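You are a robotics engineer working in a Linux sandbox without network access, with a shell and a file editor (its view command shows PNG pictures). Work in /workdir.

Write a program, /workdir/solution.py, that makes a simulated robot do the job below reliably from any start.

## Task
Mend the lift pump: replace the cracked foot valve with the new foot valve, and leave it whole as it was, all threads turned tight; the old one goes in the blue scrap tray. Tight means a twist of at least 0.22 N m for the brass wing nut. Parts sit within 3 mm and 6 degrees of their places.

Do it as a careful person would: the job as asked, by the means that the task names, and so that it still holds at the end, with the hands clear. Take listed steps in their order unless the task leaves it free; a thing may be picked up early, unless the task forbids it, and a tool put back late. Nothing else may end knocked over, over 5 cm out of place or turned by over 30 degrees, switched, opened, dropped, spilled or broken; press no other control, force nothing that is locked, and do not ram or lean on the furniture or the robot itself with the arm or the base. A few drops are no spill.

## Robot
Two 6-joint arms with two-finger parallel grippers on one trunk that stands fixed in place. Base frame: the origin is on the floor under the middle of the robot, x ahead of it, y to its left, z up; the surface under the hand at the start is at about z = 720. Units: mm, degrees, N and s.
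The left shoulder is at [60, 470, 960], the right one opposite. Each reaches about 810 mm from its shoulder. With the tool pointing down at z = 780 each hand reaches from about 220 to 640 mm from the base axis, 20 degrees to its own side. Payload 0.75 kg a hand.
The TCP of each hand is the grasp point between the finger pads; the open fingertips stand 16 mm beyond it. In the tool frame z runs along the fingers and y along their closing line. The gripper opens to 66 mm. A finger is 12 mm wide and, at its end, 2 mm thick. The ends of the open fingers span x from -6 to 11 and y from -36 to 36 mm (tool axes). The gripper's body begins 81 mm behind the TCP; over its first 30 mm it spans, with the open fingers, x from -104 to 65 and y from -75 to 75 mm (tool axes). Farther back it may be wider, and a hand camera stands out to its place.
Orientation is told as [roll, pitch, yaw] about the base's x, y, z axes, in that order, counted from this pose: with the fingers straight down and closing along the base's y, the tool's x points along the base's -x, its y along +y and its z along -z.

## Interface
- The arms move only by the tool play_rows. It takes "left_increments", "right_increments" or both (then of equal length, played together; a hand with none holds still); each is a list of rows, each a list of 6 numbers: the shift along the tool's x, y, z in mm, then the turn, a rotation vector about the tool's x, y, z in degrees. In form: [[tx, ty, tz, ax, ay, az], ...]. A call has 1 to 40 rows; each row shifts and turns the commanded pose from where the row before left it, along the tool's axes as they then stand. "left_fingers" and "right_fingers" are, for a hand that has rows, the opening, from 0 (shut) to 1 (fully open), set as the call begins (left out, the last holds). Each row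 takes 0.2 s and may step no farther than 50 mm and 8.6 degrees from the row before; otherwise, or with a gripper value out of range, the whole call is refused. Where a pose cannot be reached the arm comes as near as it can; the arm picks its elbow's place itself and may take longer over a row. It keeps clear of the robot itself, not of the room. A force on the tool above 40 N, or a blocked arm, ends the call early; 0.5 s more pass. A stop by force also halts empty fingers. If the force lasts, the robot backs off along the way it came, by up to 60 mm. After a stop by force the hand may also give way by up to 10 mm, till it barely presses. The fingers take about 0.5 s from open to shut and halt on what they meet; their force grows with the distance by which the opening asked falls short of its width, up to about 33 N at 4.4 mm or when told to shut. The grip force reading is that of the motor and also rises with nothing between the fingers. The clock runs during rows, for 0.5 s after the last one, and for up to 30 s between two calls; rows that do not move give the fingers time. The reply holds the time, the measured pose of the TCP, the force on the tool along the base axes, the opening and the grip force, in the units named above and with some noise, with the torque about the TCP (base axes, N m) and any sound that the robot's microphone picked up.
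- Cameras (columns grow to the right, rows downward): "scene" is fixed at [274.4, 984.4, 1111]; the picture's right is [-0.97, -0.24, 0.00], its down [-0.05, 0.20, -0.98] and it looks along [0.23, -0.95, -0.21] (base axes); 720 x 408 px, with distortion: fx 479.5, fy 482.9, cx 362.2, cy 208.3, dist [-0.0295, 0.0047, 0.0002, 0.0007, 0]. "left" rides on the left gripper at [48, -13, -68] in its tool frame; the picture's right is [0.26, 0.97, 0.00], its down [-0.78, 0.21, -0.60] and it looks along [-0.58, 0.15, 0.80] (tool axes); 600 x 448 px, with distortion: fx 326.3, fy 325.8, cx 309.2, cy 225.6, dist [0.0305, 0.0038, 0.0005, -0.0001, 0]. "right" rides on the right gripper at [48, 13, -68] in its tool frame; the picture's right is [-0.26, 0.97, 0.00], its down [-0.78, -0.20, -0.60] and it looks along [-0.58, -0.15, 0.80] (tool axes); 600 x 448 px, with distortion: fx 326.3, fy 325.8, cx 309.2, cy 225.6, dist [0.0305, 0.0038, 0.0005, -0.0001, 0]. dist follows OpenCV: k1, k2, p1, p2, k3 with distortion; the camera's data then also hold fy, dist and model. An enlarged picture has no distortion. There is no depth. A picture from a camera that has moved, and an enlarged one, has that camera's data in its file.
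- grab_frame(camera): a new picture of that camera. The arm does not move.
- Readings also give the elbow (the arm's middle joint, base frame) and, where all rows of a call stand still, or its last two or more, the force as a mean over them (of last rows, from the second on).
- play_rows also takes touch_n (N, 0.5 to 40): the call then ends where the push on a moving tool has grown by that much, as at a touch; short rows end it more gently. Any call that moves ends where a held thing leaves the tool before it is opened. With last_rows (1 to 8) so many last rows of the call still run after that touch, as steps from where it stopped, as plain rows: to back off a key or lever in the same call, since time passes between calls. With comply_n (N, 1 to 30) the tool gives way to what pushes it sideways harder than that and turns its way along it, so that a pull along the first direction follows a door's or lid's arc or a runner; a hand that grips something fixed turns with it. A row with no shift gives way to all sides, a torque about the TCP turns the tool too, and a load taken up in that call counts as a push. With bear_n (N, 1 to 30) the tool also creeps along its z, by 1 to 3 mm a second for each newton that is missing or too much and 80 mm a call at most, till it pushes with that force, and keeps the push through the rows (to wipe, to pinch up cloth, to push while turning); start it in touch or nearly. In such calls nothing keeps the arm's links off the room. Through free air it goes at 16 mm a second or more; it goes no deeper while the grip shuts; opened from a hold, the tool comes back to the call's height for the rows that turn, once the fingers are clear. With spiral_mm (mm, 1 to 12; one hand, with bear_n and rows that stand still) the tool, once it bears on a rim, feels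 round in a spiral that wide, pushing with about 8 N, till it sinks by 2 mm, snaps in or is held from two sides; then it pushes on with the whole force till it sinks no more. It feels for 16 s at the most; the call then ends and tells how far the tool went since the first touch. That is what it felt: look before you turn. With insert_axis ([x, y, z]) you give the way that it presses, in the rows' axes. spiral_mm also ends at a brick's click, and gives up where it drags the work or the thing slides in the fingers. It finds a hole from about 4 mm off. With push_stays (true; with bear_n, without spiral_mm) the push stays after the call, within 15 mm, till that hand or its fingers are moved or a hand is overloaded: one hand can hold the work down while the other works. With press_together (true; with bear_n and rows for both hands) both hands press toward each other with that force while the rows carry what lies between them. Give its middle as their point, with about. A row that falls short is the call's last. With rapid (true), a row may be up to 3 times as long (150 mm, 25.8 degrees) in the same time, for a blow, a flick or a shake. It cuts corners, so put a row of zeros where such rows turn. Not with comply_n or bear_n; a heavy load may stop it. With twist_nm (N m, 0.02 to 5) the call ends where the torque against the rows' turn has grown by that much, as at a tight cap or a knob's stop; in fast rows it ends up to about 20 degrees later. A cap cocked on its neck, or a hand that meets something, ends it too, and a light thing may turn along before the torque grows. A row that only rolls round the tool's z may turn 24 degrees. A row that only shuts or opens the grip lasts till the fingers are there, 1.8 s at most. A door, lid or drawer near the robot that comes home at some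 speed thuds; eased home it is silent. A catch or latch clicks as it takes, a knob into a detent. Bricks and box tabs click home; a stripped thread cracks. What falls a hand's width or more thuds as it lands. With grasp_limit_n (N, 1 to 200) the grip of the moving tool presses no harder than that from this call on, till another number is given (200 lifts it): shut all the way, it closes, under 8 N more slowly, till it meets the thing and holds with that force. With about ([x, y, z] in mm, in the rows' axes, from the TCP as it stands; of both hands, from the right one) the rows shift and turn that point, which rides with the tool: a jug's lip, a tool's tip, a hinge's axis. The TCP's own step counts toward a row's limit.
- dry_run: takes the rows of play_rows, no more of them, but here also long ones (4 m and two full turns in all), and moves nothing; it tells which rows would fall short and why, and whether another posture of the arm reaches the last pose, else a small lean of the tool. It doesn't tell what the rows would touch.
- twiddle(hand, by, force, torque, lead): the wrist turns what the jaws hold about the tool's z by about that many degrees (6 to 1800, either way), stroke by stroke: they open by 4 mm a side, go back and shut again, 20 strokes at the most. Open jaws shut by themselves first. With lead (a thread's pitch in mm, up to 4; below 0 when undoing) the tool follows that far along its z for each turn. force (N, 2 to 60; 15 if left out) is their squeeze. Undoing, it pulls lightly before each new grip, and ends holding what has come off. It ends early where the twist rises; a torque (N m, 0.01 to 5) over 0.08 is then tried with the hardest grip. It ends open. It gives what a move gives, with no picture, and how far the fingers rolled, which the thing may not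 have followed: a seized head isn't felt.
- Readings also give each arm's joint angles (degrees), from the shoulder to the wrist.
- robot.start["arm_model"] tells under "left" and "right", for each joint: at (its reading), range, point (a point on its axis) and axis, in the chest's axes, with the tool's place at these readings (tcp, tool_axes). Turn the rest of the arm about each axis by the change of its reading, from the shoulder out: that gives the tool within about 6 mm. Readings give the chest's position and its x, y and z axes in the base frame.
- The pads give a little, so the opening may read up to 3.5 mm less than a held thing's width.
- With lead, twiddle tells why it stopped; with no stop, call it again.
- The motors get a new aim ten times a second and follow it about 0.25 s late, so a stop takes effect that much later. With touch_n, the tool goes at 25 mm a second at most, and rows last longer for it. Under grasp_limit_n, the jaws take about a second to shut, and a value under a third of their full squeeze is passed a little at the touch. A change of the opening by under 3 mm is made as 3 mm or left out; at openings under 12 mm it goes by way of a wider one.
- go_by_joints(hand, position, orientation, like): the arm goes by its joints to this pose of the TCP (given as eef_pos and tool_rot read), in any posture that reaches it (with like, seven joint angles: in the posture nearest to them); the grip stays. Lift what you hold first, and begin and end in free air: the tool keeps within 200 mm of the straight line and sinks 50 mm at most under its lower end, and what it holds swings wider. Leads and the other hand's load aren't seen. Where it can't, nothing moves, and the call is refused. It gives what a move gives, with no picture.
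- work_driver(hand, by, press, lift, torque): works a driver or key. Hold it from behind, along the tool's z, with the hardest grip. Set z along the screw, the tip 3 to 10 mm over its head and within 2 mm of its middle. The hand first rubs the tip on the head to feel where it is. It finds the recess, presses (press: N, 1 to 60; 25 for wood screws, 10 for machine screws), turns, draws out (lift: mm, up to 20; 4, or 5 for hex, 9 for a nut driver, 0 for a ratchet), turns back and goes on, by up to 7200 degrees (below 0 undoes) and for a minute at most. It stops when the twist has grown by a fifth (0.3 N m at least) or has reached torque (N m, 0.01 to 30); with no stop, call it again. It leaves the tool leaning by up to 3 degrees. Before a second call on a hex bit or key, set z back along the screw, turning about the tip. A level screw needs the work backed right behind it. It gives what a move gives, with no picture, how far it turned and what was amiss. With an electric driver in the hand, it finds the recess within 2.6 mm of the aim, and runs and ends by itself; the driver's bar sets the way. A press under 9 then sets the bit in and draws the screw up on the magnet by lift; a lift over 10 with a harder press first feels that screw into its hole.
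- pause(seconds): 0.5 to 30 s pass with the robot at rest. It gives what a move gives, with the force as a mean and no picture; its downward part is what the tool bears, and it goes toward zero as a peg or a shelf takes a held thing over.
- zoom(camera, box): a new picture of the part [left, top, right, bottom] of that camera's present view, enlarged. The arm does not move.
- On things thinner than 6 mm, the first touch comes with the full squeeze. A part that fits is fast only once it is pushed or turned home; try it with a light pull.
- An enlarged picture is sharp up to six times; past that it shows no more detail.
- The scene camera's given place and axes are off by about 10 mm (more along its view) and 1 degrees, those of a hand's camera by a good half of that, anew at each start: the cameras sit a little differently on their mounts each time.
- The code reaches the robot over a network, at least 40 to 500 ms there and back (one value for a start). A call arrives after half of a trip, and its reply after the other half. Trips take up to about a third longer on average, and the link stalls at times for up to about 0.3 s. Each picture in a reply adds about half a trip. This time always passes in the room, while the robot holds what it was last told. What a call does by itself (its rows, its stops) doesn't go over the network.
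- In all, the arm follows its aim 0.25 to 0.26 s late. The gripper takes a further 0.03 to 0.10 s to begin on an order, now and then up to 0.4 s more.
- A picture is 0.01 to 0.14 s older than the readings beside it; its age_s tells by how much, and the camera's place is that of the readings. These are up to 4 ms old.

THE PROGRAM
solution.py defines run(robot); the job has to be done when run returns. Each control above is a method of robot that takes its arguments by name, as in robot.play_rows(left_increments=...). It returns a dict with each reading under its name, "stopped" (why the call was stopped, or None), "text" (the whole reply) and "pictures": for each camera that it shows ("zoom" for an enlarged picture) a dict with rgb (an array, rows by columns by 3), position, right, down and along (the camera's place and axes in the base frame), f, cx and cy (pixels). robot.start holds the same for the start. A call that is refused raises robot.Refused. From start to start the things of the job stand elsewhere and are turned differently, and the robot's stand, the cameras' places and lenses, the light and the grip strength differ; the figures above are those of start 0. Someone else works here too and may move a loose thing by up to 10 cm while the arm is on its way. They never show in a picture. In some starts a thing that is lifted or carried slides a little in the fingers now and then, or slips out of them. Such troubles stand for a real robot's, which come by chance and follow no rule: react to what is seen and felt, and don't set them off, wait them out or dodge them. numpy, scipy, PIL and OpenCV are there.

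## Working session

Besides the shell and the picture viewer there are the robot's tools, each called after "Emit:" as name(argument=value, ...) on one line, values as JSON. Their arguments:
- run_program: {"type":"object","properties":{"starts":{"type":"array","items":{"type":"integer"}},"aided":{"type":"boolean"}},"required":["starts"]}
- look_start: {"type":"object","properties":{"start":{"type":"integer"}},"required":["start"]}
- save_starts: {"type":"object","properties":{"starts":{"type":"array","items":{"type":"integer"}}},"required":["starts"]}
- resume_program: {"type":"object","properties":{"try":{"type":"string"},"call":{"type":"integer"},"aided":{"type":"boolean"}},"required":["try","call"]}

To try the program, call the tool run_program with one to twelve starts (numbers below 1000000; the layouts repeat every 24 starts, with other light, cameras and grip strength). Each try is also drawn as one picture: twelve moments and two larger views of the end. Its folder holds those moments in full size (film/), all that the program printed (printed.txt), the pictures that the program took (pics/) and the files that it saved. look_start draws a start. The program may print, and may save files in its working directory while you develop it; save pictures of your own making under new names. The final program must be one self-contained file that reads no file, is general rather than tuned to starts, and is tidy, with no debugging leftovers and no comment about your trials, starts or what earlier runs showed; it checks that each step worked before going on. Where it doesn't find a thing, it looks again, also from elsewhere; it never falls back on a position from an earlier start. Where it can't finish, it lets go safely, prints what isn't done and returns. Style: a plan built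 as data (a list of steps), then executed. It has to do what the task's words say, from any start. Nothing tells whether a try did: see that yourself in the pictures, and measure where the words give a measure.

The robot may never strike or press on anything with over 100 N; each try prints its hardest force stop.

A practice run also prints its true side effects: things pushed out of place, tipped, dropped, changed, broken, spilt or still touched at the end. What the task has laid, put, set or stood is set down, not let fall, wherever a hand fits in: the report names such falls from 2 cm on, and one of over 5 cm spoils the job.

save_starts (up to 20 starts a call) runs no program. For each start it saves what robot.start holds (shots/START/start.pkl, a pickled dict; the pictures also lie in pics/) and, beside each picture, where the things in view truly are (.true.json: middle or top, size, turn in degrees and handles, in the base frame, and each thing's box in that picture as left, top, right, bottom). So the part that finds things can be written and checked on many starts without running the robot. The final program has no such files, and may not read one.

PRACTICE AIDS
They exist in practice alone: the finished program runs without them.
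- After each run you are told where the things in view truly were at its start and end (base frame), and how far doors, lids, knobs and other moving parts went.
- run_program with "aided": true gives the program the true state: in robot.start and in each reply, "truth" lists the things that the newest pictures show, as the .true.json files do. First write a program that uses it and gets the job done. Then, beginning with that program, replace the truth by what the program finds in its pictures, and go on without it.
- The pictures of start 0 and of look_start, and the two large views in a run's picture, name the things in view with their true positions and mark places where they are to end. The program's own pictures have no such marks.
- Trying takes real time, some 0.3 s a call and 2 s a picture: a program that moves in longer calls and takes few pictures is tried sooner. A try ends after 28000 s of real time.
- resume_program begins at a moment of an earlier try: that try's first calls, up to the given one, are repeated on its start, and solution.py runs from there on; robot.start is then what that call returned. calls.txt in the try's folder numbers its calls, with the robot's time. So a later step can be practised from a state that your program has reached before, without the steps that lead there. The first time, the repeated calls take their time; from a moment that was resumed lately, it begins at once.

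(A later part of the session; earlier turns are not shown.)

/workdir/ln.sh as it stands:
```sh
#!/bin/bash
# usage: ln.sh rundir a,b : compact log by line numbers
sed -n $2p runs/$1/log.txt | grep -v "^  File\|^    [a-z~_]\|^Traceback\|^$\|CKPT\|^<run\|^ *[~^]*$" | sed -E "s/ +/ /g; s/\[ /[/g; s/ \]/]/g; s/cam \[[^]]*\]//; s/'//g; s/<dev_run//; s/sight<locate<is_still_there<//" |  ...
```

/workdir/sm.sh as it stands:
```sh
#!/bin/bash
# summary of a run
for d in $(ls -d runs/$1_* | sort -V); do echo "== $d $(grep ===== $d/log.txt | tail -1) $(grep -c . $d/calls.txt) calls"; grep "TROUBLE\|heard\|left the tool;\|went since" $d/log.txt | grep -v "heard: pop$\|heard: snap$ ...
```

Emit:
run_program(starts=[112,113,114,115,116,117,118,119,120,121,122,319], aided=true)

```text
start 112: the program ran to its end; ended at 3310 s after 1253 calls; force stops 1, the hardest at 57 N; side effects: none; picture: runs/054_start112/film.png
truly, at the start (base frame, mm): new foot valve middle [351.0, 443.0, 732.0], turned 23.0 degrees; pump barrel middle [432.0, 280.0, 810.0], turned -90.0 degrees; pump plunger middle [455.0, 280.0, 844.0], turned -90.0 degrees; pump head middle [455.0, 280.0, 872.0], turned -90.0 degrees; brass wing nut middle [455.0, 332.0, 884.0], turned -90.0 degrees; brass wing nut middle [455.0, 228.0, 884.0], turned -90.0 degrees; red pump knob middle [455.0, 280.0, 913.0], turned -90.0 degrees; blue scrap tray top [380.0, -40.0, 724.0], turned -90.0 degrees; pale roller middle [470.0, -547.0, 793.0], turned -90.0 degrees; pale roller middle [470.0, -625.0, 793.0], turned -90.0 degrees; brass bush middle [345.0, -540.0, 731.0], turned -90.0 degrees; brass bush middle [275.0, -546.0, 731.0], turned -90.0 degrees; brass bush middle [345.0, -608.0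, 731.0], turned -90.0 degrees; roller holder middle [470.0, -625.0, 734.0], turned -90.0 degrees; dark king roller middle [470.0, -703.0, 805.0], turned -90.0 degrees; brass bush middle [275.0, -614.0, 731.0], turned -90.0 degrees
truly, at the end (base frame, mm): new foot valve middle [351.0, 443.0, 732.0], turned 23.0 degrees; pump barrel middle [424.0, 283.0, 820.0], turned -90.0 degrees; pump plunger middle [447.0, 282.0, 850.0], turned -91.0 degrees; pump head middle [447.0, 281.0, 880.0], turned -100.0 degrees; brass wing nut middle [456.0, 479.0, 733.0], turned -24.0 degrees; brass wing nut middle [323.0, 175.0, 733.0], turned -70.0 degrees; red pump knob middle [399.0, 103.0, 738.0], turned -110.0 degrees; blue scrap tray top [380.0, -40.0, 724.0], turned -90.0 degrees; leaflet middle [691.0, 239.0, 853.0], turned -90.0 degrees; pale roller middle [470.0, -547.0, 793.0], turned -90.0 degrees; pale roller middle [470.0, -625.0, 793.0], turned -90.0 degrees; brass bush middle [345.0, -540.0, 731.0], turned -90.0 degrees; brass bush middle [275.0, -546.0, 731.0], turned -90.0 degrees; brass bush middle [345.0, -608.0, 731.0], turned -90.0 degrees; roller holder middle [470.0, -625.0, 734.0], turned -90.0 degrees; dark king roller middle [470.0, -703.0, 805.0], turned -90.0 degrees
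trouble 7 staged
trouble 7 the barrel and its head could not be brought together
trouble 7 the barrel and its head could not be brought together
trouble 7 the barrel and its head could not be brought together
trouble 7 the barrel and its head could not be brought together
failed 7 exit (-12,)

start 113: the program ran to its end; ended at 1480 s after 679 calls; force stops 0; side effects: none; picture: runs/054_start113/film.png
truly, at the start (base frame, mm): new foot valve middle [399.0, 271.0, 732.0], turned -156.0 degrees; pump barrel middle [532.0, 280.0, 810.0], turned -90.0 degrees; pump head middle [555.0, 280.0, 872.0], turned -90.0 degrees; brass wing nut middle [555.0, 332.0, 884.0], turned -90.0 degrees; brass wing nut middle [555.0, 228.0, 884.0], turned -90.0 degrees; red pump knob middle [555.0, 280.0, 913.0], turned -90.0 degrees; blue scrap tray top [480.0, -40.0, 724.0], turned -90.0 degrees; blue scrap tray middle [480.0, -40.0, 734.0], turned -90.0 degrees
truly, at the end (base frame, mm): new foot valve middle [555.0, 281.0, 768.0], turned -158.0 degrees; pump barrel middle [530.0, 279.0, 810.0], turned -88.0 degrees; pump plunger middle [554.0, 279.0, 850.0], turned -82.0 degrees; pump head middle [555.0, 279.0, 872.0], turned -90.0 degrees; brass wing nut middle [516.0, 452.0, 733.0], turned -35.0 degrees; brass wing nut middle [461.0, 124.0, 733.0], turned -63.0 degrees; red pump knob middle [419.0, 392.0, 738.0], turned -81.0 degrees; cracked foot valve middle [484.0, -24.0, 736.0], turned -104.0 degrees; blue scrap tray top [480.0, -40.0, 724.0], turned -90.0 degrees; leaflet middle [811.0, 228.0, 853.0], turned -91.0 degrees; brass bush middle [375.0, -546.0, 731.0], turned -90.0 degrees; brass bush middle [445.0, -540.0, 731.0], turned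 -90.0 degrees; pale roller middle [570.0, -547.0, 793.0], turned -90.0 degrees; brass bush middle [375.0, -614.0, 731.0], turned -90.0 degrees; brass bush middle [445.0, -608.0, 731.0], turned -90.0 degrees; pale roller middle [570.0, -625.0, 793.0], turned -90.0 degrees
trouble 6 a part slipped out of the fingers
trouble 7 staged
trouble 7 the barrel and its head could not be brought together
done

start 114: the program ran to its end; ended at 855 s after 505 calls; force stops 0; side effects: none; picture: runs/054_start114/film.png
truly, at the start (base frame, mm): new foot valve middle [433.0, 305.0, 732.0], turned -167.0 degrees; pump barrel middle [532.0, 280.0, 810.0], turned -90.0 degrees; pump plunger middle [555.0, 280.0, 844.0], turned -90.0 degrees; pump head middle [555.0, 280.0, 872.0], turned -90.0 degrees; brass wing nut middle [555.0, 332.0, 884.0], turned -90.0 degrees; brass wing nut middle [555.0, 228.0, 884.0], turned -90.0 degrees; red pump knob middle [555.0, 280.0, 913.0], turned -90.0 degrees; blue scrap tray top [480.0, -40.0, 724.0], turned -90.0 degrees; blue scrap tray middle [480.0, -40.0, 734.0], turned -90.0 degrees
truly, at the end (base frame, mm): pump barrel middle [531.0, 281.0, 810.0], turned -90.0 degrees; pump plunger middle [554.0, 281.0, 845.0], turned -90.0 degrees; pump head middle [554.0, 281.0, 872.0], turned -90.0 degrees; brass wing nut middle [518.0, 456.0, 733.0], turned -55.0 degrees; brass wing nut middle [350.0, 248.0, 733.0], turned -74.0 degrees; red pump knob middle [420.0, 161.0, 738.0], turned -111.0 degrees; cracked foot valve middle [487.0, -27.0, 736.0], turned -104.0 degrees; blue scrap tray top [480.0, -40.0, 724.0], turned -90.0 degrees; leaflet middle [757.0, 188.0, 853.0], turned -90.0 degrees; brass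 bush middle [375.0, -546.0, 731.0], turned -90.0 degrees; brass bush middle [445.0, -540.0, 731.0], turned -90.0 degrees; pale roller middle [570.0, -547.0, 793.0], turned -90.0 degrees; brass bush middle [375.0, -614.0, 731.0], turned -90.0 degrees; brass bush middle [445.0, -608.0, 731.0], turned -90.0 degrees; pale roller middle [570.0, -625.0, 793.0], turned -90.0 degrees; brass bush middle [375.0, -682.0, 731.0], turned -90.0 degrees
trouble 7 staged
done

start 115: the program ran to its end; ended at 781 s after 398 calls; force stops 0; side effects: none; picture: runs/054_start115/film.png
truly, at the start (base frame, mm): new foot valve middle [303.0, 319.0, 732.0], turned -178.0 degrees; pump barrel middle [432.0, 330.0, 810.0], turned -90.0 degrees; pump plunger middle [455.0, 330.0, 844.0], turned -90.0 degrees; pump head middle [455.0, 330.0, 872.0], turned -90.0 degrees; brass wing nut middle [455.0, 382.0, 884.0], turned -90.0 degrees; brass wing nut middle [455.0, 278.0, 884.0], turned -90.0 degrees; red pump knob middle [455.0, 330.0, 913.0], turned -90.0 degrees; blue scrap tray top [380.0, 10.0, 724.0], turned -90.0 degrees; pale roller middle [470.0, -497.0, 793.0], turned -90.0 degrees; pale roller middle [470.0, -575.0, 793.0], turned -90.0 degrees; brass bush middle [345.0, -490.0, 731.0], turned -90.0 degrees; brass bush middle [345.0, -558.0, 731.0], turned -90.0 degrees; dark king roller middle [470.0, -653.0, 805.0], turned -90.0 degrees; brass bush middle [275.0, -496.0, 731.0], turned -90.0 degrees; roller holder middle [470.0, -575.0, 734.0], turned -90.0 degrees; brass bush middle [275.0, -564.0, 731.0], turned -90.0 degrees
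truly, at the end (base frame, mm): new foot valve middle [456.0, 329.0, 768.0], turned -173.0 degrees; pump barrel middle [431.0, 330.0, 810.0], turned -89.0 degrees; pump plunger middle [455.0, 330.0, 845.0], turned -90.0 degrees; pump head middle [454.0, 330.0, 873.0], turned -90.0 degrees; brass wing nut middle [421.0, 155.0, 733.0], turned -64.0 degrees; red pump knob middle [395.0, 505.0, 738.0], turned -60.0 degrees; cracked foot valve middle [380.0, 11.0, 736.0], turned -105.0 degrees; blue scrap tray top [380.0, 10.0, 724.0], turned -90.0 degrees; leaflet middle [680.0, 314.0, 853.0], turned -81.0 degrees; pale roller middle [470.0, -497.0, 793.0], turned -90.0 degrees; pale roller middle [470.0, -575.0, 793.0], turned -90.0 degrees; brass bush middle [345.0, -490.0, 731.0], turned -90.0 degrees; brass bush middle [345.0, -558.0, 731.0], turned -90.0 degrees; dark king roller middle [470.0, -653.0, 805.0], turned -90.0 degrees; brass bush middle [275.0, -496.0, 731.0], turned -90.0 degrees; roller holder middle [470.0, -575.0, 734.0], turned -90.0 degrees
trouble 7 staged
done

start 116: the program ran to its end; ended at 960 s after 475 calls; force stops 0; side effects: none; picture: runs/054_start116/film.png
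truly, at the start (base frame, mm): new foot valve middle [303.0, 236.0, 732.0], turned 156.0 degrees; pump barrel middle [432.0, 280.0, 810.0], turned -90.0 degrees; pump plunger middle [455.0, 280.0, 844.0], turned -90.0 degrees; pump head middle [455.0, 280.0, 872.0], turned -90.0 degrees; brass wing nut middle [455.0, 332.0, 884.0], turned -90.0 degrees; brass wing nut middle [455.0, 228.0, 884.0], turned -90.0 degrees; red pump knob middle [455.0, 280.0, 913.0], turned -90.0 degrees; blue scrap tray top [380.0, -40.0, 724.0], turned -90.0 degrees; pale roller middle [470.0, -547.0, 793.0], turned -90.0 degrees; pale roller middle [470.0, -625.0, 793.0], turned -90.0 degrees; brass bush middle [345.0, -540.0, 731.0], turned -90.0 degrees; brass bush middle [275.0, -546.0, 731.0], turned -90.0 degrees; brass bush middle [345.0, -608.0, 731.0], turned -90.0 degrees; roller holder middle [470.0, -625.0, 734.0], turned -90.0 degrees; dark king roller middle [470.0, -703.0, 805.0], turned -90.0 degrees; brass bush middle [275.0, -614.0, 731.0], turned -90.0 degrees
truly, at the end (base frame, mm): new foot valve middle [454.0, 281.0, 768.0], turned 91.0 degrees; pump barrel middle [432.0, 279.0, 810.0], turned -90.0 degrees; pump plunger middle [456.0, 279.0, 845.0], turned -90.0 degrees; pump head middle [455.0, 279.0, 873.0], turned -90.0 degrees; brass wing nut middle [460.0, 518.0, 733.0], turned -15.0 degrees; brass wing nut middle [423.0, 102.0, 733.0], turned -70.0 degrees; red pump knob middle [397.0, 456.0, 738.0], turned -64.0 degrees; cracked foot valve middle [383.0, -44.0, 736.0], turned -31.0 degrees; blue scrap tray top [380.0, -40.0, 724.0], turned -90.0 degrees; pale roller middle [470.0, -547.0, 793.0], turned -90.0 degrees; pale roller middle [470.0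, -625.0, 793.0], turned -90.0 degrees; brass bush middle [345.0, -540.0, 731.0], turned -90.0 degrees; brass bush middle [275.0, -546.0, 731.0], turned -90.0 degrees; brass bush middle [345.0, -608.0, 731.0], turned -90.0 degrees; roller holder middle [470.0, -625.0, 734.0], turned -90.0 degrees; blue scrap tray middle [380.0, -40.0, 734.0], turned -90.0 degrees
trouble 8 staged
done

start 117: the program ran to its end; ended at 813 s after 457 calls; force stops 0; side effects: none; picture: runs/054_start117/film.png
truly, at the start (base frame, mm): new foot valve middle [389.0, 350.0, 732.0], turned 29.0 degrees; pump barrel middle [532.0, 280.0, 810.0], turned -90.0 degrees; pump plunger middle [555.0, 280.0, 844.0], turned -90.0 degrees; pump head middle [555.0, 280.0, 872.0], turned -90.0 degrees; brass wing nut middle [555.0, 332.0, 884.0], turned -90.0 degrees; brass wing nut middle [555.0, 228.0, 884.0], turned -90.0 degrees; red pump knob middle [555.0, 280.0, 913.0], turned -90.0 degrees; blue scrap tray top [480.0, -40.0, 724.0], turned -90.0 degrees; blue scrap tray middle [480.0, -40.0, 734.0], turned -90.0 degrees
truly, at the end (base frame, mm): new foot valve middle [555.0, 282.0, 767.0], turned 23.0 degrees; pump barrel middle [530.0, 280.0, 810.0], turned -89.0 degrees; pump plunger middle [554.0, 280.0, 844.0], turned -90.0 degrees; pump head middle [554.0, 280.0, 873.0], turned -90.0 degrees; brass wing nut middle [518.0, 454.0, 733.0], turned -20.0 degrees; brass wing nut middle [365.0, 238.0, 733.0], turned -100.0 degrees; red pump knob middle [421.0, 164.0, 738.0], turned -110.0 degrees; cracked foot valve middle [486.0, -28.0, 736.0], turned -105.0 degrees; blue scrap tray top [480.0, -40.0, 724.0], turned -90.0 degrees; leaflet middle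 [774.0, 214.0, 853.0], turned -85.0 degrees; brass bush middle [375.0, -546.0, 731.0], turned -90.0 degrees; brass bush middle [445.0, -540.0, 731.0], turned -90.0 degrees; pale roller middle [570.0, -547.0, 793.0], turned -90.0 degrees; brass bush middle [375.0, -614.0, 731.0], turned -90.0 degrees; brass bush middle [445.0, -608.0, 731.0], turned -90.0 degrees; pale roller middle [570.0, -625.0, 793.0], turned -90.0 degrees
trouble 8 staged
done

start 118: the program ran to its end; ended at 875 s after 455 calls; force stops 0; side effects: none; picture: runs/054_start118/film.png
truly, at the start (base frame, mm): new foot valve middle [370.0, 385.0, 732.0], turned 99.0 degrees; pump barrel middle [532.0, 280.0, 810.0], turned -90.0 degrees; pump head middle [555.0, 280.0, 872.0], turned -90.0 degrees; brass wing nut middle [555.0, 332.0, 884.0], turned -90.0 degrees; brass wing nut middle [555.0, 228.0, 884.0], turned -90.0 degrees; red pump knob middle [555.0, 280.0, 913.0], turned -90.0 degrees; blue scrap tray top [480.0, -40.0, 724.0], turned -90.0 degrees; brass bush middle [375.0, -546.0, 731.0], turned -90.0 degrees; brass bush middle [445.0, -540.0, 731.0], turned -90.0 degrees; pale roller middle [570.0, -547.0, 793.0], turned -90.0 degrees; brass bush middle [375.0, -614.0, 731.0], turned -90.0 degrees; brass bush middle [445.0, -608.0, 731.0], turned -90.0 degrees; pale roller middle [570.0, -625.0, 793.0], turned -90.0 degrees; brass bush middle [445.0, -676.0, 731.0], turned -90.0 degrees; brass bush middle [375.0, -682.0, 731.0], turned -90.0 degrees; roller holder middle [570.0, -625.0, 734.0], turned -90.0 degrees
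truly, at the end (base frame, mm): new foot valve middle [555.0, 280.0, 767.0], turned 172.0 degrees; pump barrel middle [532.0, 280.0, 810.0], turned -90.0 degrees; pump plunger middle [556.0, 280.0, 844.0], turned -90.0 degrees; pump head middle [555.0, 280.0, 872.0], turned -90.0 degrees; brass wing nut middle [521.0, 457.0, 733.0], turned -30.0 degrees; brass wing nut middle [363.0, 238.0, 733.0], turned -60.0 degrees; red pump knob middle [412.0, 164.0, 738.0], turned -106.0 degrees; cracked foot valve middle [477.0, -27.0, 736.0], turned -16.0 degrees; blue scrap tray top [480.0, -40.0, 724.0], turned -90.0 degrees; leaflet middle [751.0, 206.0, 853.0], turned -91.0 degrees; brass bush middle [375.0, -546.0, 731.0], turned -90.0 degrees; brass bush middle [445.0, -540.0, 731.0], turned -90.0 degrees; pale roller middle [570.0, -547.0, 793.0], turned -90.0 degrees; brass bush middle [375.0, -614.0, 731.0], turned -90.0 degrees; brass bush middle [445.0, -608.0, 731.0], turned -90.0 degrees; pale roller middle [570.0, -625.0, 793.0], turned -90.0 degrees
trouble 8 staged
done

start 119: the program ran to its end; ended at 1426 s after 638 calls; force stops 0; side effects: none; picture: runs/054_start119/film.png
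truly, at the start (base frame, mm): new foot valve middle [351.0, 274.0, 732.0], turned 95.0 degrees; pump barrel middle [532.0, 280.0, 810.0], turned -90.0 degrees; pump plunger middle [555.0, 280.0, 844.0], turned -90.0 degrees; pump head middle [555.0, 280.0, 872.0], turned -90.0 degrees; brass wing nut middle [555.0, 332.0, 884.0], turned -90.0 degrees; brass wing nut middle [555.0, 228.0, 884.0], turned -90.0 degrees; red pump knob middle [555.0, 280.0, 913.0], turned -90.0 degrees; blue scrap tray top [480.0, -40.0, 724.0], turned -90.0 degrees; brass bush middle [375.0, -546.0, 731.0], turned -90.0 degrees; brass bush middle [445.0, -540.0, 731.0], turned -90.0 degrees; pale roller middle [570.0, -547.0, 793.0], turned -90.0 degrees; brass bush middle [375.0, -614.0, 731.0], turned -90.0 degrees; brass bush middle [445.0, -608.0, 731.0], turned -90.0 degrees; pale roller middle [570.0, -625.0, 793.0], turned -90.0 degrees; brass bush middle [445.0, -676.0, 731.0], turned -90.0 degrees; brass bush middle [375.0, -682.0, 731.0], turned -90.0 degrees
truly, at the end (base frame, mm): new foot valve middle [554.0, 281.0, 767.0], turned 120.0 degrees; pump barrel middle [531.0, 281.0, 810.0], turned -91.0 degrees; pump plunger middle [554.0, 280.0, 844.0], turned -90.0 degrees; pump head middle [554.0, 280.0, 872.0], turned -90.0 degrees; brass wing nut middle [517.0, 456.0, 733.0], turned -24.0 degrees; brass wing nut middle [459.0, 122.0, 733.0], turned -65.0 degrees; red pump knob middle [425.0, 408.0, 738.0], turned -77.0 degrees; cracked foot valve middle [488.0, -58.0, 736.0], turned 78.0 degrees; blue scrap tray top [480.0, -40.0, 724.0], turned -90.0 degrees; leaflet middle [763.0, 196.0, 853.0], turned -103.0 degrees; brass bush middle [375.0, -546.0, 731.0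], turned -90.0 degrees; brass bush middle [445.0, -540.0, 731.0], turned -90.0 degrees; pale roller middle [570.0, -547.0, 793.0], turned -90.0 degrees; brass bush middle [375.0, -614.0, 731.0], turned -90.0 degrees; brass bush middle [445.0, -608.0, 731.0], turned -90.0 degrees; pale roller middle [570.0, -625.0, 793.0], turned -90.0 degrees
trouble 5 a part slipped out of the fingers
trouble 8 staged
done

start 120: the program ran to its end; ended at 799 s after 418 calls; force stops 0; side effects: none; picture: runs/054_start120/film.png
truly, at the start (base frame, mm): new foot valve middle [396.0, 290.0, 732.0], turned -60.0 degrees; pump barrel middle [532.0, 280.0, 810.0], turned -90.0 degrees; pump plunger middle [555.0, 280.0, 844.0], turned -90.0 degrees; pump head middle [555.0, 280.0, 872.0], turned -90.0 degrees; brass wing nut middle [555.0, 332.0, 884.0], turned -90.0 degrees; brass wing nut middle [555.0, 228.0, 884.0], turned -90.0 degrees; red pump knob middle [555.0, 280.0, 913.0], turned -90.0 degrees; blue scrap tray top [480.0, -40.0, 724.0], turned -90.0 degrees; blue scrap tray middle [480.0, -40.0, 734.0], turned -90.0 degrees
truly, at the end (base frame, mm): new foot valve middle [554.0, 280.0, 767.0], turned -42.0 degrees; pump barrel middle [533.0, 280.0, 810.0], turned -89.0 degrees; pump plunger middle [556.0, 280.0, 845.0], turned -90.0 degrees; pump head middle [555.0, 280.0, 872.0], turned -90.0 degrees; brass wing nut middle [517.0, 456.0, 733.0], turned -24.0 degrees; brass wing nut middle [459.0, 123.0, 733.0], turned -59.0 degrees; red pump knob middle [421.0, 396.0, 738.0], turned -80.0 degrees; cracked foot valve middle [486.0, -30.0, 736.0], turned -105.0 degrees; blue scrap tray top [480.0, -40.0, 724.0], turned -90.0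 degrees; leaflet middle [775.0, 307.0, 853.0], turned -95.0 degrees; brass bush middle [375.0, -546.0, 731.0], turned -90.0 degrees; brass bush middle [445.0, -540.0, 731.0], turned -90.0 degrees; pale roller middle [570.0, -547.0, 793.0], turned -90.0 degrees; brass bush middle [375.0, -614.0, 731.0], turned -90.0 degrees; brass bush middle [445.0, -608.0, 731.0], turned -90.0 degrees; pale roller middle [570.0, -625.0, 793.0], turned -90.0 degrees
trouble 7 staged
trouble 9 a part slipped out of the fingers
done

start 121: the program ran to its end; ended at 776 s after 386 calls; force stops 0; side effects: none; picture: runs/054_start121/film.png
truly, at the start (base frame, mm): new foot valve middle [352.0, 366.0, 732.0], turned 127.0 degrees; pump barrel middle [482.0, 330.0, 810.0], turned -90.0 degrees; pump head middle [505.0, 330.0, 872.0], turned -90.0 degrees; brass wing nut middle [505.0, 382.0, 884.0], turned -90.0 degrees; brass wing nut middle [505.0, 278.0, 884.0], turned -90.0 degrees; red pump knob middle [505.0, 330.0, 913.0], turned -90.0 degrees; blue scrap tray top [430.0, 10.0, 724.0], turned -90.0 degrees; pale roller middle [520.0, -497.0, 793.0], turned -90.0 degrees; brass bush middle [395.0, -490.0, 731.0], turned -90.0 degrees; pale roller middle [520.0, -575.0, 793.0], turned -90.0 degrees; brass bush middle [325.0, -496.0, 731.0], turned -90.0 degrees; brass bush middle [395.0, -558.0, 731.0], turned -90.0 degrees; brass bush middle [325.0, -564.0, 731.0], turned -90.0 degrees; dark king roller middle [520.0, -653.0, 805.0], turned -90.0 degrees; brass bush middle [395.0, -626.0, 731.0], turned -90.0 degrees; roller holder middle [520.0, -575.0, 734.0], turned -90.0 degrees
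truly, at the end (base frame, mm): new foot valve middle [352.0, 366.0, 732.0], turned 127.0 degrees; pump barrel middle [483.0, 331.0, 810.0], turned -89.0 degrees; pump plunger middle [506.0, 331.0, 845.0], turned -88.0 degrees; pump head middle [524.0, 546.0, 732.0], turned -100.0 degrees; brass wing nut middle [467.0, 507.0, 733.0], turned -46.0 degrees; brass wing nut middle [472.0, 150.0, 733.0], turned -65.0 degrees; red pump knob middle [366.0, 213.0, 738.0], turned -110.0 degrees; blue scrap tray top [430.0, 10.0, 724.0], turned -90.0 degrees; leaflet middle [713.0, 429.0, 853.0], turned -89.0 degrees; pale roller middle [520.0, -497.0, 793.0], turned -90.0 degrees; brass bush middle [395.0, -490.0, 731.0], turned -90.0 degrees; pale roller middle [520.0, -575.0, 793.0], turned -90.0 degrees; brass bush middle [325.0, -496.0, 731.0], turned -90.0 degrees; brass bush middle [395.0, -558.0, 731.0], turned -90.0 degrees; brass bush middle [325.0, -564.0, 731.0], turned -90.0 degrees; dark king roller middle [520.0, -653.0, 805.0], turned -90.0 degrees
trouble 7 staged
trouble 7 a part slipped out of the fingers
trouble 7 the plunger is not seen
trouble 7 the plunger is not seen
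trouble 7 a part slipped out of the fingers
failed 7 head (40, -20, 100)

start 122: the program ran to its end; ended at 726 s after 450 calls; force stops 0; side effects: none; picture: runs/054_start122/film.png
truly, at the start (base frame, mm): new foot valve middle [391.0, 263.0, 732.0], turned 102.0 degrees; pump barrel middle [532.0, 280.0, 810.0], turned -90.0 degrees; pump head middle [555.0, 280.0, 872.0], turned -90.0 degrees; brass wing nut middle [555.0, 332.0, 884.0], turned -90.0 degrees; brass wing nut middle [555.0, 228.0, 884.0], turned -90.0 degrees; red pump knob middle [555.0, 280.0, 913.0], turned -90.0 degrees; blue scrap tray top [480.0, -40.0, 724.0], turned -90.0 degrees; blue scrap tray middle [480.0, -40.0, 734.0], turned -90.0 degrees
truly, at the end (base frame, mm): new foot valve middle [554.0, 281.0, 767.0], turned 99.0 degrees; pump barrel middle [530.0, 281.0, 810.0], turned -91.0 degrees; pump plunger middle [554.0, 281.0, 845.0], turned -92.0 degrees; pump head middle [555.0, 281.0, 872.0], turned -90.0 degrees; brass wing nut middle [519.0, 450.0, 733.0], turned -25.0 degrees; brass wing nut middle [461.0, 123.0, 733.0], turned -75.0 degrees; red pump knob middle [420.0, 396.0, 738.0], turned -81.0 degrees; cracked foot valve middle [483.0, -27.0, 736.0], turned -104.0 degrees; blue scrap tray top [480.0, -40.0, 724.0], turned -90.0 degrees; leaflet middle [783.0, 290.0, 853.0], turned -97.0 degrees; brass bush middle [375.0, -546.0, 731.0], turned -90.0 degrees; brass bush middle [445.0, -540.0, 731.0], turned -90.0 degrees; pale roller middle [570.0, -547.0, 793.0], turned -90.0 degrees; brass bush middle [375.0, -614.0, 731.0], turned -90.0 degrees; brass bush middle [445.0, -608.0, 731.0], turned -90.0 degrees; pale roller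 middle [570.0, -625.0, 793.0], turned -90.0 degrees
trouble 7 staged
done

start 319: the program ran to its end; ended at 1064 s after 508 calls; force stops 0; side effects: none; picture: runs/054_start319/film.png
truly, at the start (base frame, mm): new foot valve middle [416.0, -46.0, 732.0], turned 129.0 degrees; pump barrel middle [539.0, -143.0, 810.0], turned -135.0 degrees; pump head middle [555.0, -159.0, 872.0], turned -135.0 degrees; brass wing nut middle [592.0, -122.0, 884.0], turned -135.0 degrees; brass wing nut middle [518.0, -196.0, 884.0], turned -135.0 degrees; red pump knob middle [555.0, -159.0, 913.0], turned -135.0 degrees; blue scrap tray top [276.0, -332.0, 724.0], turned -135.0 degrees; blue scrap tray middle [276.0, -332.0, 734.0], turned -135.0 degrees
truly, at the end (base frame, mm): new foot valve middle [401.0, -49.0, 732.0], turned 127.0 degrees; pump barrel middle [307.0, -182.0, 770.0], turned -119.0 degrees; pump plunger middle [299.0, -177.0, 785.0], turned -114.0 degrees; pump head middle [454.0, 59.0, 732.0], turned 138.0 degrees; brass wing nut middle [391.0, -243.0, 733.0], turned -135.0 degrees; brass wing nut middle [331.0, -86.0, 733.0], turned -41.0 degrees; red pump knob middle [383.0, -147.0, 738.0], turned -123.0 degrees; blue scrap tray top [276.0, -332.0, 724.0], turned -135.0 degrees; blue scrap tray middle [276.0, -332.0, 734.0], turned -135.0 degrees
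trouble 3 a part slipped out of the fingers
trouble 7 staged
trouble 7 the pictures of the barrel do not agree
trouble 7 the joints cannot go that way
trouble 7 the hand has no room at the head
trouble 7 the hand has no room at the head
failed 7 exit (-40,)
```

```bash
cd /workdir && ./sm.sh 054
```

```text
== runs/054_start112 ===== 7 exit (-12,) real 532 1253 calls
TROUBLE 7 Slip('staged')
TROUBLE 7 Trouble('the barrel and its head could not be brought together')
TROUBLE 7 Trouble('the barrel and its head could not be brought together')
TROUBLE 7 Trouble('the barrel and its head could not be brought together')
TROUBLE 7 Trouble('the barrel and its head could not be brought together')
== runs/054_start113 ===== 10 put the barrel back with its head and plunger real 1611 679 calls
   [353] play_rows: stopped in row 1 (left hand): the held thing left the tool; the commanded pose is now the measured one
TROUBLE 6 Slip('a part slipped out of the fingers')
TROUBLE 7 Slip('staged')
TROUBLE 7 Trouble('the barrel and its head could not be brought together')
== runs/054_start114 ===== 10 put the barrel back with its head and plunger real 999 505 calls
TROUBLE 7 Slip('staged')
== runs/054_start115 ===== 10 put the barrel back with its head and plunger real 867 398 calls
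TROUBLE 7 Slip('staged')
== runs/054_start116 ===== 11 put the barrel back with its head and plunger real 1040 475 calls
TROUBLE 8 Slip('staged')
== runs/054_start117 ===== 11 put the barrel back with its head and plunger real 872 457 calls
TROUBLE 8 Slip('staged')
== runs/054_start118 ===== 11 put the barrel back with its head and plunger real 863 455 calls
TROUBLE 8 Slip('staged')
== runs/054_start119 ===== 11 put the barrel back with its head and plunger real 1586 638 calls
   [181] play_rows: stopped in row 3 (left hand): the held thing left the tool; the commanded pose is now the measured one
TROUBLE 5 Slip('a part slipped out of the fingers')
TROUBLE 8 Slip('staged')
== runs/054_start120 ===== 10 put the barrel back with its head and plunger real 861 418 calls
TROUBLE 7 Trouble('staged')
   [362] play_rows: stopped in row 5 (left hand): the held thing left the tool; the commanded pose is now the measured one
TROUBLE 9 Slip('a part slipped out of the fingers')
== runs/054_start121 ===== 7 head (40, -20, 100) real 645 386 calls
TROUBLE 7 Trouble('staged')
   [330] play_rows: heard: thud | stopped in row 12 (left hand): the held thing left the tool; the commanded pose is now the measured one
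TROUBLE 7 Slip('a part slipped out of the fingers')
TROUBLE 7 Trouble('the plunger is not seen')
TROUBLE 7 Trouble('the plunger is not seen')
   [385] play_rows: stopped in row 5 (left hand): the held thing left the tool; the commanded pose is now the measured one
TROUBLE 7 Slip('a part slipped out of the fingers')
== runs/054_start122 ===== 10 put the barrel back with its head and plunger real 838 450 calls
TROUBLE 7 Slip('staged')
== runs/054_start319 ===== 7 exit (-40,) real 903 508 calls
   [26] play_rows: stopped in row 6 (right hand): the held thing left the tool; the commanded pose is now the measured one
TROUBLE 3 Slip('a part slipped out of the fingers')
TROUBLE 7 Slip('staged')
TROUBLE 7 Trouble('the pictures of the barrel do not agree')
TROUBLE 7 Trouble('the joints cannot go that way')
TROUBLE 7 Cramped('the hand has no room at the head')
TROUBLE 7 Cramped('the hand has no room at the head')
```

```bash
cd /workdir; n=$(grep -n "TROUBLE 7" runs/054_start112/log.txt | head -1 | cut -d: -f1); W=200 ./ln.sh 054_start112 $n,$((n+95))
```

```text
TROUBLE 7 Slip(staged)
[278] LOOK has_only_head<recover<run [head, base]  {head: (271, 248), base: (111, 109)} 1.5s
 head [-12.07 -4.33 157.26 -4.29] tilt 7 [-3. -6.38] hold [4.71 0.11 19.07] [7.73 -1.3]
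 truth pump head [-12. -5.] z [147. 189.] yaw -4.0 tilt 7
[279] LOOK sight<leave_head<recover<run [barrel, base]  {barrel: (65, 37), base: (112, 110)} 0.3s
 barrel [-11. -2.53 42.84 -4.78] tilt 1 [0.38 0.46]
 truth pump barrel [-31. -1.] z [47. 153.] yaw 0.0 tilt 3
 truth pump plunger [-11. -4.] z [63. 198.] yaw -1.0 tilt 4
[280] t=486 bear<relax<back_off<leave_head tips [-9.69 -0.23 160.49] yaw 60 q6 90 lean 1.2  F [3 -2 0] Tz 0.04 w 53.7
[281] t=488 grip<back_off<leave_head<recover tips [-10.22 -0.07 160.31] yaw 60 q6 90 lean 1.1  F [-2 1 -2] Tz -0.03 w 65.6
[282] t=490 move<back_off<leave_head tips [-10.97 -1.86 212.32] yaw 60 q6 90 lean 1.5  F [-1 -1 -5] Tz 0.05 w 65.6
[283] t=493 move<travel<watch tips [-169.22 -92.74 230.66] yaw 30 q6 86 lean 0.5  F [6 -7 0] Tz 0.02 w 65.6
[284] LOOK make_out<find<survey<gather [barrel, head, base]  {barrel: (38, 32), head: (97, 94), base: (272, 259)} 0.1s
 barrel [-0.29 3.24 40. -3.73] tilt 0 [0. 0.]
 truth pump barrel [-31. -1.] z [47. 153.] yaw 0.0 tilt 3
 truth pump plunger [-11. -4.] z [63. 198.] yaw -1.0 tilt 4
[285] t=506 move<travel<watch tips [-84.81 -74.35 248.7] yaw 45 q6 90 lean 0.4  F [-7 6 -3] Tz -0.13 w 65.6
[287] t=511 move<travel<watch tips [-78.7 83.98 253.61] yaw -45 q6 -22 lean 0.8  F [8 -4 2] Tz 0.11 w 65.6
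[288] LOOK make_out<survey<gather<recover [barrel, head, base]  {barrel: (45, 37), head: (124, 119), base: (228, 211)} 0.1s
 barrel [-6.17 1.93 40. -3.24] tilt 0 [0. 0.]
 truth pump barrel [-31. -1.] z [47. 153.] yaw 0.0 tilt 3
 truth pump plunger [-11. -4.] z [63. 198.] yaw -1.0 tilt 4
[288] LOOK make_out<survey<gather<recover [head, base]  {barrel: (39, 14), head: (104, 93), base: (240, 224)} 0.2s
 truth pump barrel [-31. -1.] z [47. 153.] yaw 0.0 tilt 3
 truth pump plunger [-11. -4.] z [63. 198.] yaw -1.0 tilt 4
[289] t=539 move<travel<close_in tips [-10.55 -6.98 215.18] yaw 41 q6 78 lean 7.3  F [2 0 3] Tz -0.08 w 43.7
[290] LOOK close_in<reach_for [head, barrel, base]  {head: (181, 172), barrel: (49, 38), base: (106, 103)} 0.2s
 head [-12.33 -4.47 157.58 -4.2] tilt 7 [-2.91 -6.2]
 truth pump head [-12. -6.] z [147. 189.] yaw -4.0 tilt 7
[291] t=542 settle<adjust<close_in tips [-10.49 -1.95 190.31] yaw 41 q6 78 lean 6.8  F [1 -1 3] Tz -0.07 w 43.7
[292] t=545 settle<adjust<close_in tips [-11.22 -5.75 191.35] yaw 41 q6 78 lean 6.7  F [1 -1 4] Tz -0.04 w 43.7
[293] t=547 settle<adjust<close_in tips [-10.76 -3.2 191.83] yaw 41 q6 78 lean 6.8  F [-1 0 2] Tz -0.06 w 43.7
[294] LOOK close_in<reach_for [head, barrel, base]  {head: (197, 184), barrel: (71, 51), base: (105, 101)} 0.2s
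 head [-12.44 -4.24 157.24 -4.12] tilt 7 [-2.44 -6.64]
 truth pump head [-12. -6.] z [147. 189.] yaw -4.0 tilt 7
[295] t=550 feel<close_in<reach_for tips [-11.86 -4.75 173.03] yaw 41 q6 79 lean 7.1  F [2 -1 4] Tz -0.02 w 43.7
[296] t=551 grip<shut_on<reach_for<square tips [-12.04 -4.96 172.03] yaw 41 q6 79 lean 7.3  F [2 -1 4] Tz -0.08 w 25.3
[297] t=554 feel<square<gather tips [-11.55 -3.77 175.29] yaw 41 q6 73 lean 0.7  F [7 -6 1] Tz -0.02 w 25.3
[298] t=555 touch_up<square<gather<recover tips [-10.79 -3.9 175.22] yaw 41 q6 73 lean 0.8  F [-2 -4 4] Tz -0.1 w 25.5
[299] t=556 touch_up<square<gather<recover tips [-9.44 -4.05 175.05] yaw 41 q6 72 lean 1.1  F [-6 -1 5] Tz -0.12 w 25.3
[300] t=557 touch_up<square<gather<recover tips [-8.26 -4.16 174.71] yaw 41 q6 73 lean 1.3  F [-6 0 7] Tz -0.04 w 25.3
[301] t=558 touch_up<square<gather<recover tips [-8.29 -4.29 173.85] yaw 41 q6 73 lean 1.3  F [-9 1 9] Tz 0.02 w 25.5
[302] t=559 touch_up<square<gather<recover tips [-8.18 -4.26 173.85] yaw 41 q6 73 lean 1.3  F [-6 -1 11] Tz 0.01 w 25.5
[303] t=561 feel<square<gather tips [-9.76 -0.24 174.45] yaw 42 q6 73 lean 0.6  F [-3 0 -2] Tz -0.06 w 25.3
[304] t=562 touch_up<square<gather<recover tips [-10.15 1.65 174.36] yaw 42 q6 73 lean 0.3  F [-8 2 -2] Tz -0.03 w 25.3
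[305] t=564 bear<relax<back_off<square tips [-10.01 1.67 174.23] yaw 42 q6 73 lean 0.4  F [6 -3 0] Tz -0.07 w 25.3
[306] t=565 grip<back_off<square<gather tips [-10.38 1.89 174.25] yaw 42 q6 73 lean 0.4  F [1 -1 -2] Tz 0.03 w 44.5
[307] t=567 move<back_off<square tips [-10.42 2.01 207.97] yaw 42 q6 73 lean 0.5  F [3 -2 -4] Tz -0.02 w 44.4
[308] t=569 move<travel<watch tips [-109.64 -55.23 231.33] yaw 30 q6 75 lean 0.6  F [7 -5 0] Tz -0.11 w 66.0
[309] LOOK make_out<find<survey<gather [barrel, head, base]  {barrel: (37, 37), head: (113, 102), base: (290, 281)} 0.1s
 barrel [-9.98 3.11 46.95 1.85] tilt 6 [5.17 -2.17]
 truth pump barrel [-28. 0.] z [45. 155.] yaw 2.0 tilt 5
 truth pump plunger [-8. -4.] z [61. 197.] yaw 1.0 tilt 7
[310] t=592 move<travel<watch tips [-87.44 -79.53 256.36] yaw 45 q6 91 lean 0.5  F [-6 7 -3] Tz -0.14 w 66.0
[312] t=597 move<travel<watch tips [-85.97 82.57 259.61] yaw -45 q6 -21 lean 0.6  F [7 -4 2] Tz 0.1 w 66.0
[313] LOOK make_out<survey<gather<recover [barrel, head, base]  {barrel: (41, 40), head: (104, 101), base: (236, 208)} 0.1s
 barrel [-9.47 3.83 46.64 2.36] tilt 5 [4.84 -2.45]
 truth pump barrel [-28. 0.] z [45. 155.] yaw 2.0 tilt 5
 truth pump plunger [-8. -4.] z [61. 197.] yaw 1.0 tilt 7
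[313] LOOK make_out<survey<gather<recover [barrel, head, base]  {barrel: (42, 40), head: (93, 86), base: (253, 247)} 0.1s
 barrel [-9.24 2.66 46.39 2.22] tilt 6 [5.03 -2.51]
 truth pump barrel [-28. 0.] z [45. 155.] yaw 2.0 tilt 5
 truth pump plunger [-8. -4.] z [61. 197.] yaw 1.0 tilt 7
[314] t=624 move<travel<close_in tips [-10.01 -12.8 207.04] yaw -130 q6 -91 lean 11.4  F [2 0 3] Tz -0.06 w 44.0
[315] LOOK close_in<reach_for [head, barrel, base]  {head: (173, 154), barrel: (30, 30), base: (123, 117)} 0.2s
 head [-8.6 -5.95 152.71 -9.88] tilt 12 [-1. -11.59]
 truth pump head [-9. -9.] z [138. 189.] yaw -10.0 tilt 11
[316] t=626 move<adjust<close_in tips [-10.77 -10.93 184.31] yaw -129 q6 -90 lean 11.7  F [2 -1 4] Tz -0.05 w 44.0
[317] LOOK close_in<reach_for [head, barrel, base]  {head: (186, 152), barrel: (29, 29), base: (111, 104)} 0.2s
 head [-8.64 -6. 152.58 -9.85] tilt 12 [-1.28 -11.37]
 truth pump head [-9. -9.] z [138. 189.] yaw -10.0 tilt 11
[318] t=629 feel<close_in<reach_for tips [-11.77 -10.29 164.32] yaw -129 q6 -89 lean 11.8  F [2 -1 4] Tz -0.09 w 44.0
[319] t=631 grip<shut_on<reach_for<square tips [-11.15 -10.66 164.2] yaw -129 q6 -89 lean 11.7  F [4 -3 7] Tz 0.05 w 24.5
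[320] t=633 feel<square<gather tips [-12.31 -3.12 170.44] yaw -130 q6 -98 lean 6.1  F [-2 -1 -2] Tz 0.24 w 24.0
[321] t=634 touch_up<square<gather<recover tips [-12.4 -2.99 170.47] yaw -130 q6 -99 lean 6.1  F [-10 1 2] Tz 0.25 w 24.0
[322] t=636 touch_up<square<gather<recover tips [-12.46 -3.2 168.81] yaw -130 q6 -99 lean 6.2  F [-8 -1 9] Tz 0.35 w 24.1
[323] t=637 touch_up<square<gather<recover tips [-12.36 -3.33 168.34] yaw -130 q6 -99 lean 6.2  F [-12 2 11] Tz 0.37 w 24.1
[324] t=638 touch_up<square<gather<recover tips [-12.46 -3.24 168.31] yaw -130 q6 -99 lean 6.3  F [-18 4 13] Tz 0.45 w 24.1
[325] t=639 touch_up<square<gather<recover tips [-12.24 -3.27 168.08] yaw -130 q6 -99 lean 6.4  F [-13 1 16] Tz 0.48 w 24.1
[326] t=640 touch_up<square<gather<recover tips [-12.05 -3.4 168.02] yaw -130 q6 -98 lean 6.4  F [-14 1 15] Tz 0.53 w 24.1
[327] t=642 feel<square<gather tips [-10.56 -3.37 167.77] yaw -120 q6 -88 lean 5.9  F [11 -8 -1] Tz -0.6 w 23.6
[328] t=643 touch_up<square<gather<recover tips [-10.56 -3.37 167.77] yaw -120 q6 -88 lean 5.9  F [3 -4 -1] Tz -0.68 w 23.6
[329] t=644 touch_up<square<gather<recover tips [-10.49 -3.4 167.76] yaw -120 q6 -88 lean 5.9  F [10 -7 3] Tz -0.66 w 23.6
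[330] t=645 touch_up<square<gather<recover tips [-10.49 -3.4 167.76] yaw -120 q6 -88 lean 5.9  F [6 -5 2] Tz -0.58 w 23.6
[331] t=646 touch_up<square<gather<recover tips [-10.5 -3.4 167.76] yaw -120 q6 -88 lean 5.9  F [4 -5 3] Tz -0.59 w 23.6
[332] t=647 touch_up<square<gather<recover tips [-10.5 -3.4 167.76] yaw -120 q6 -88 lean 5.9  F [3 -4 4] Tz -0.63 w 23.6
```

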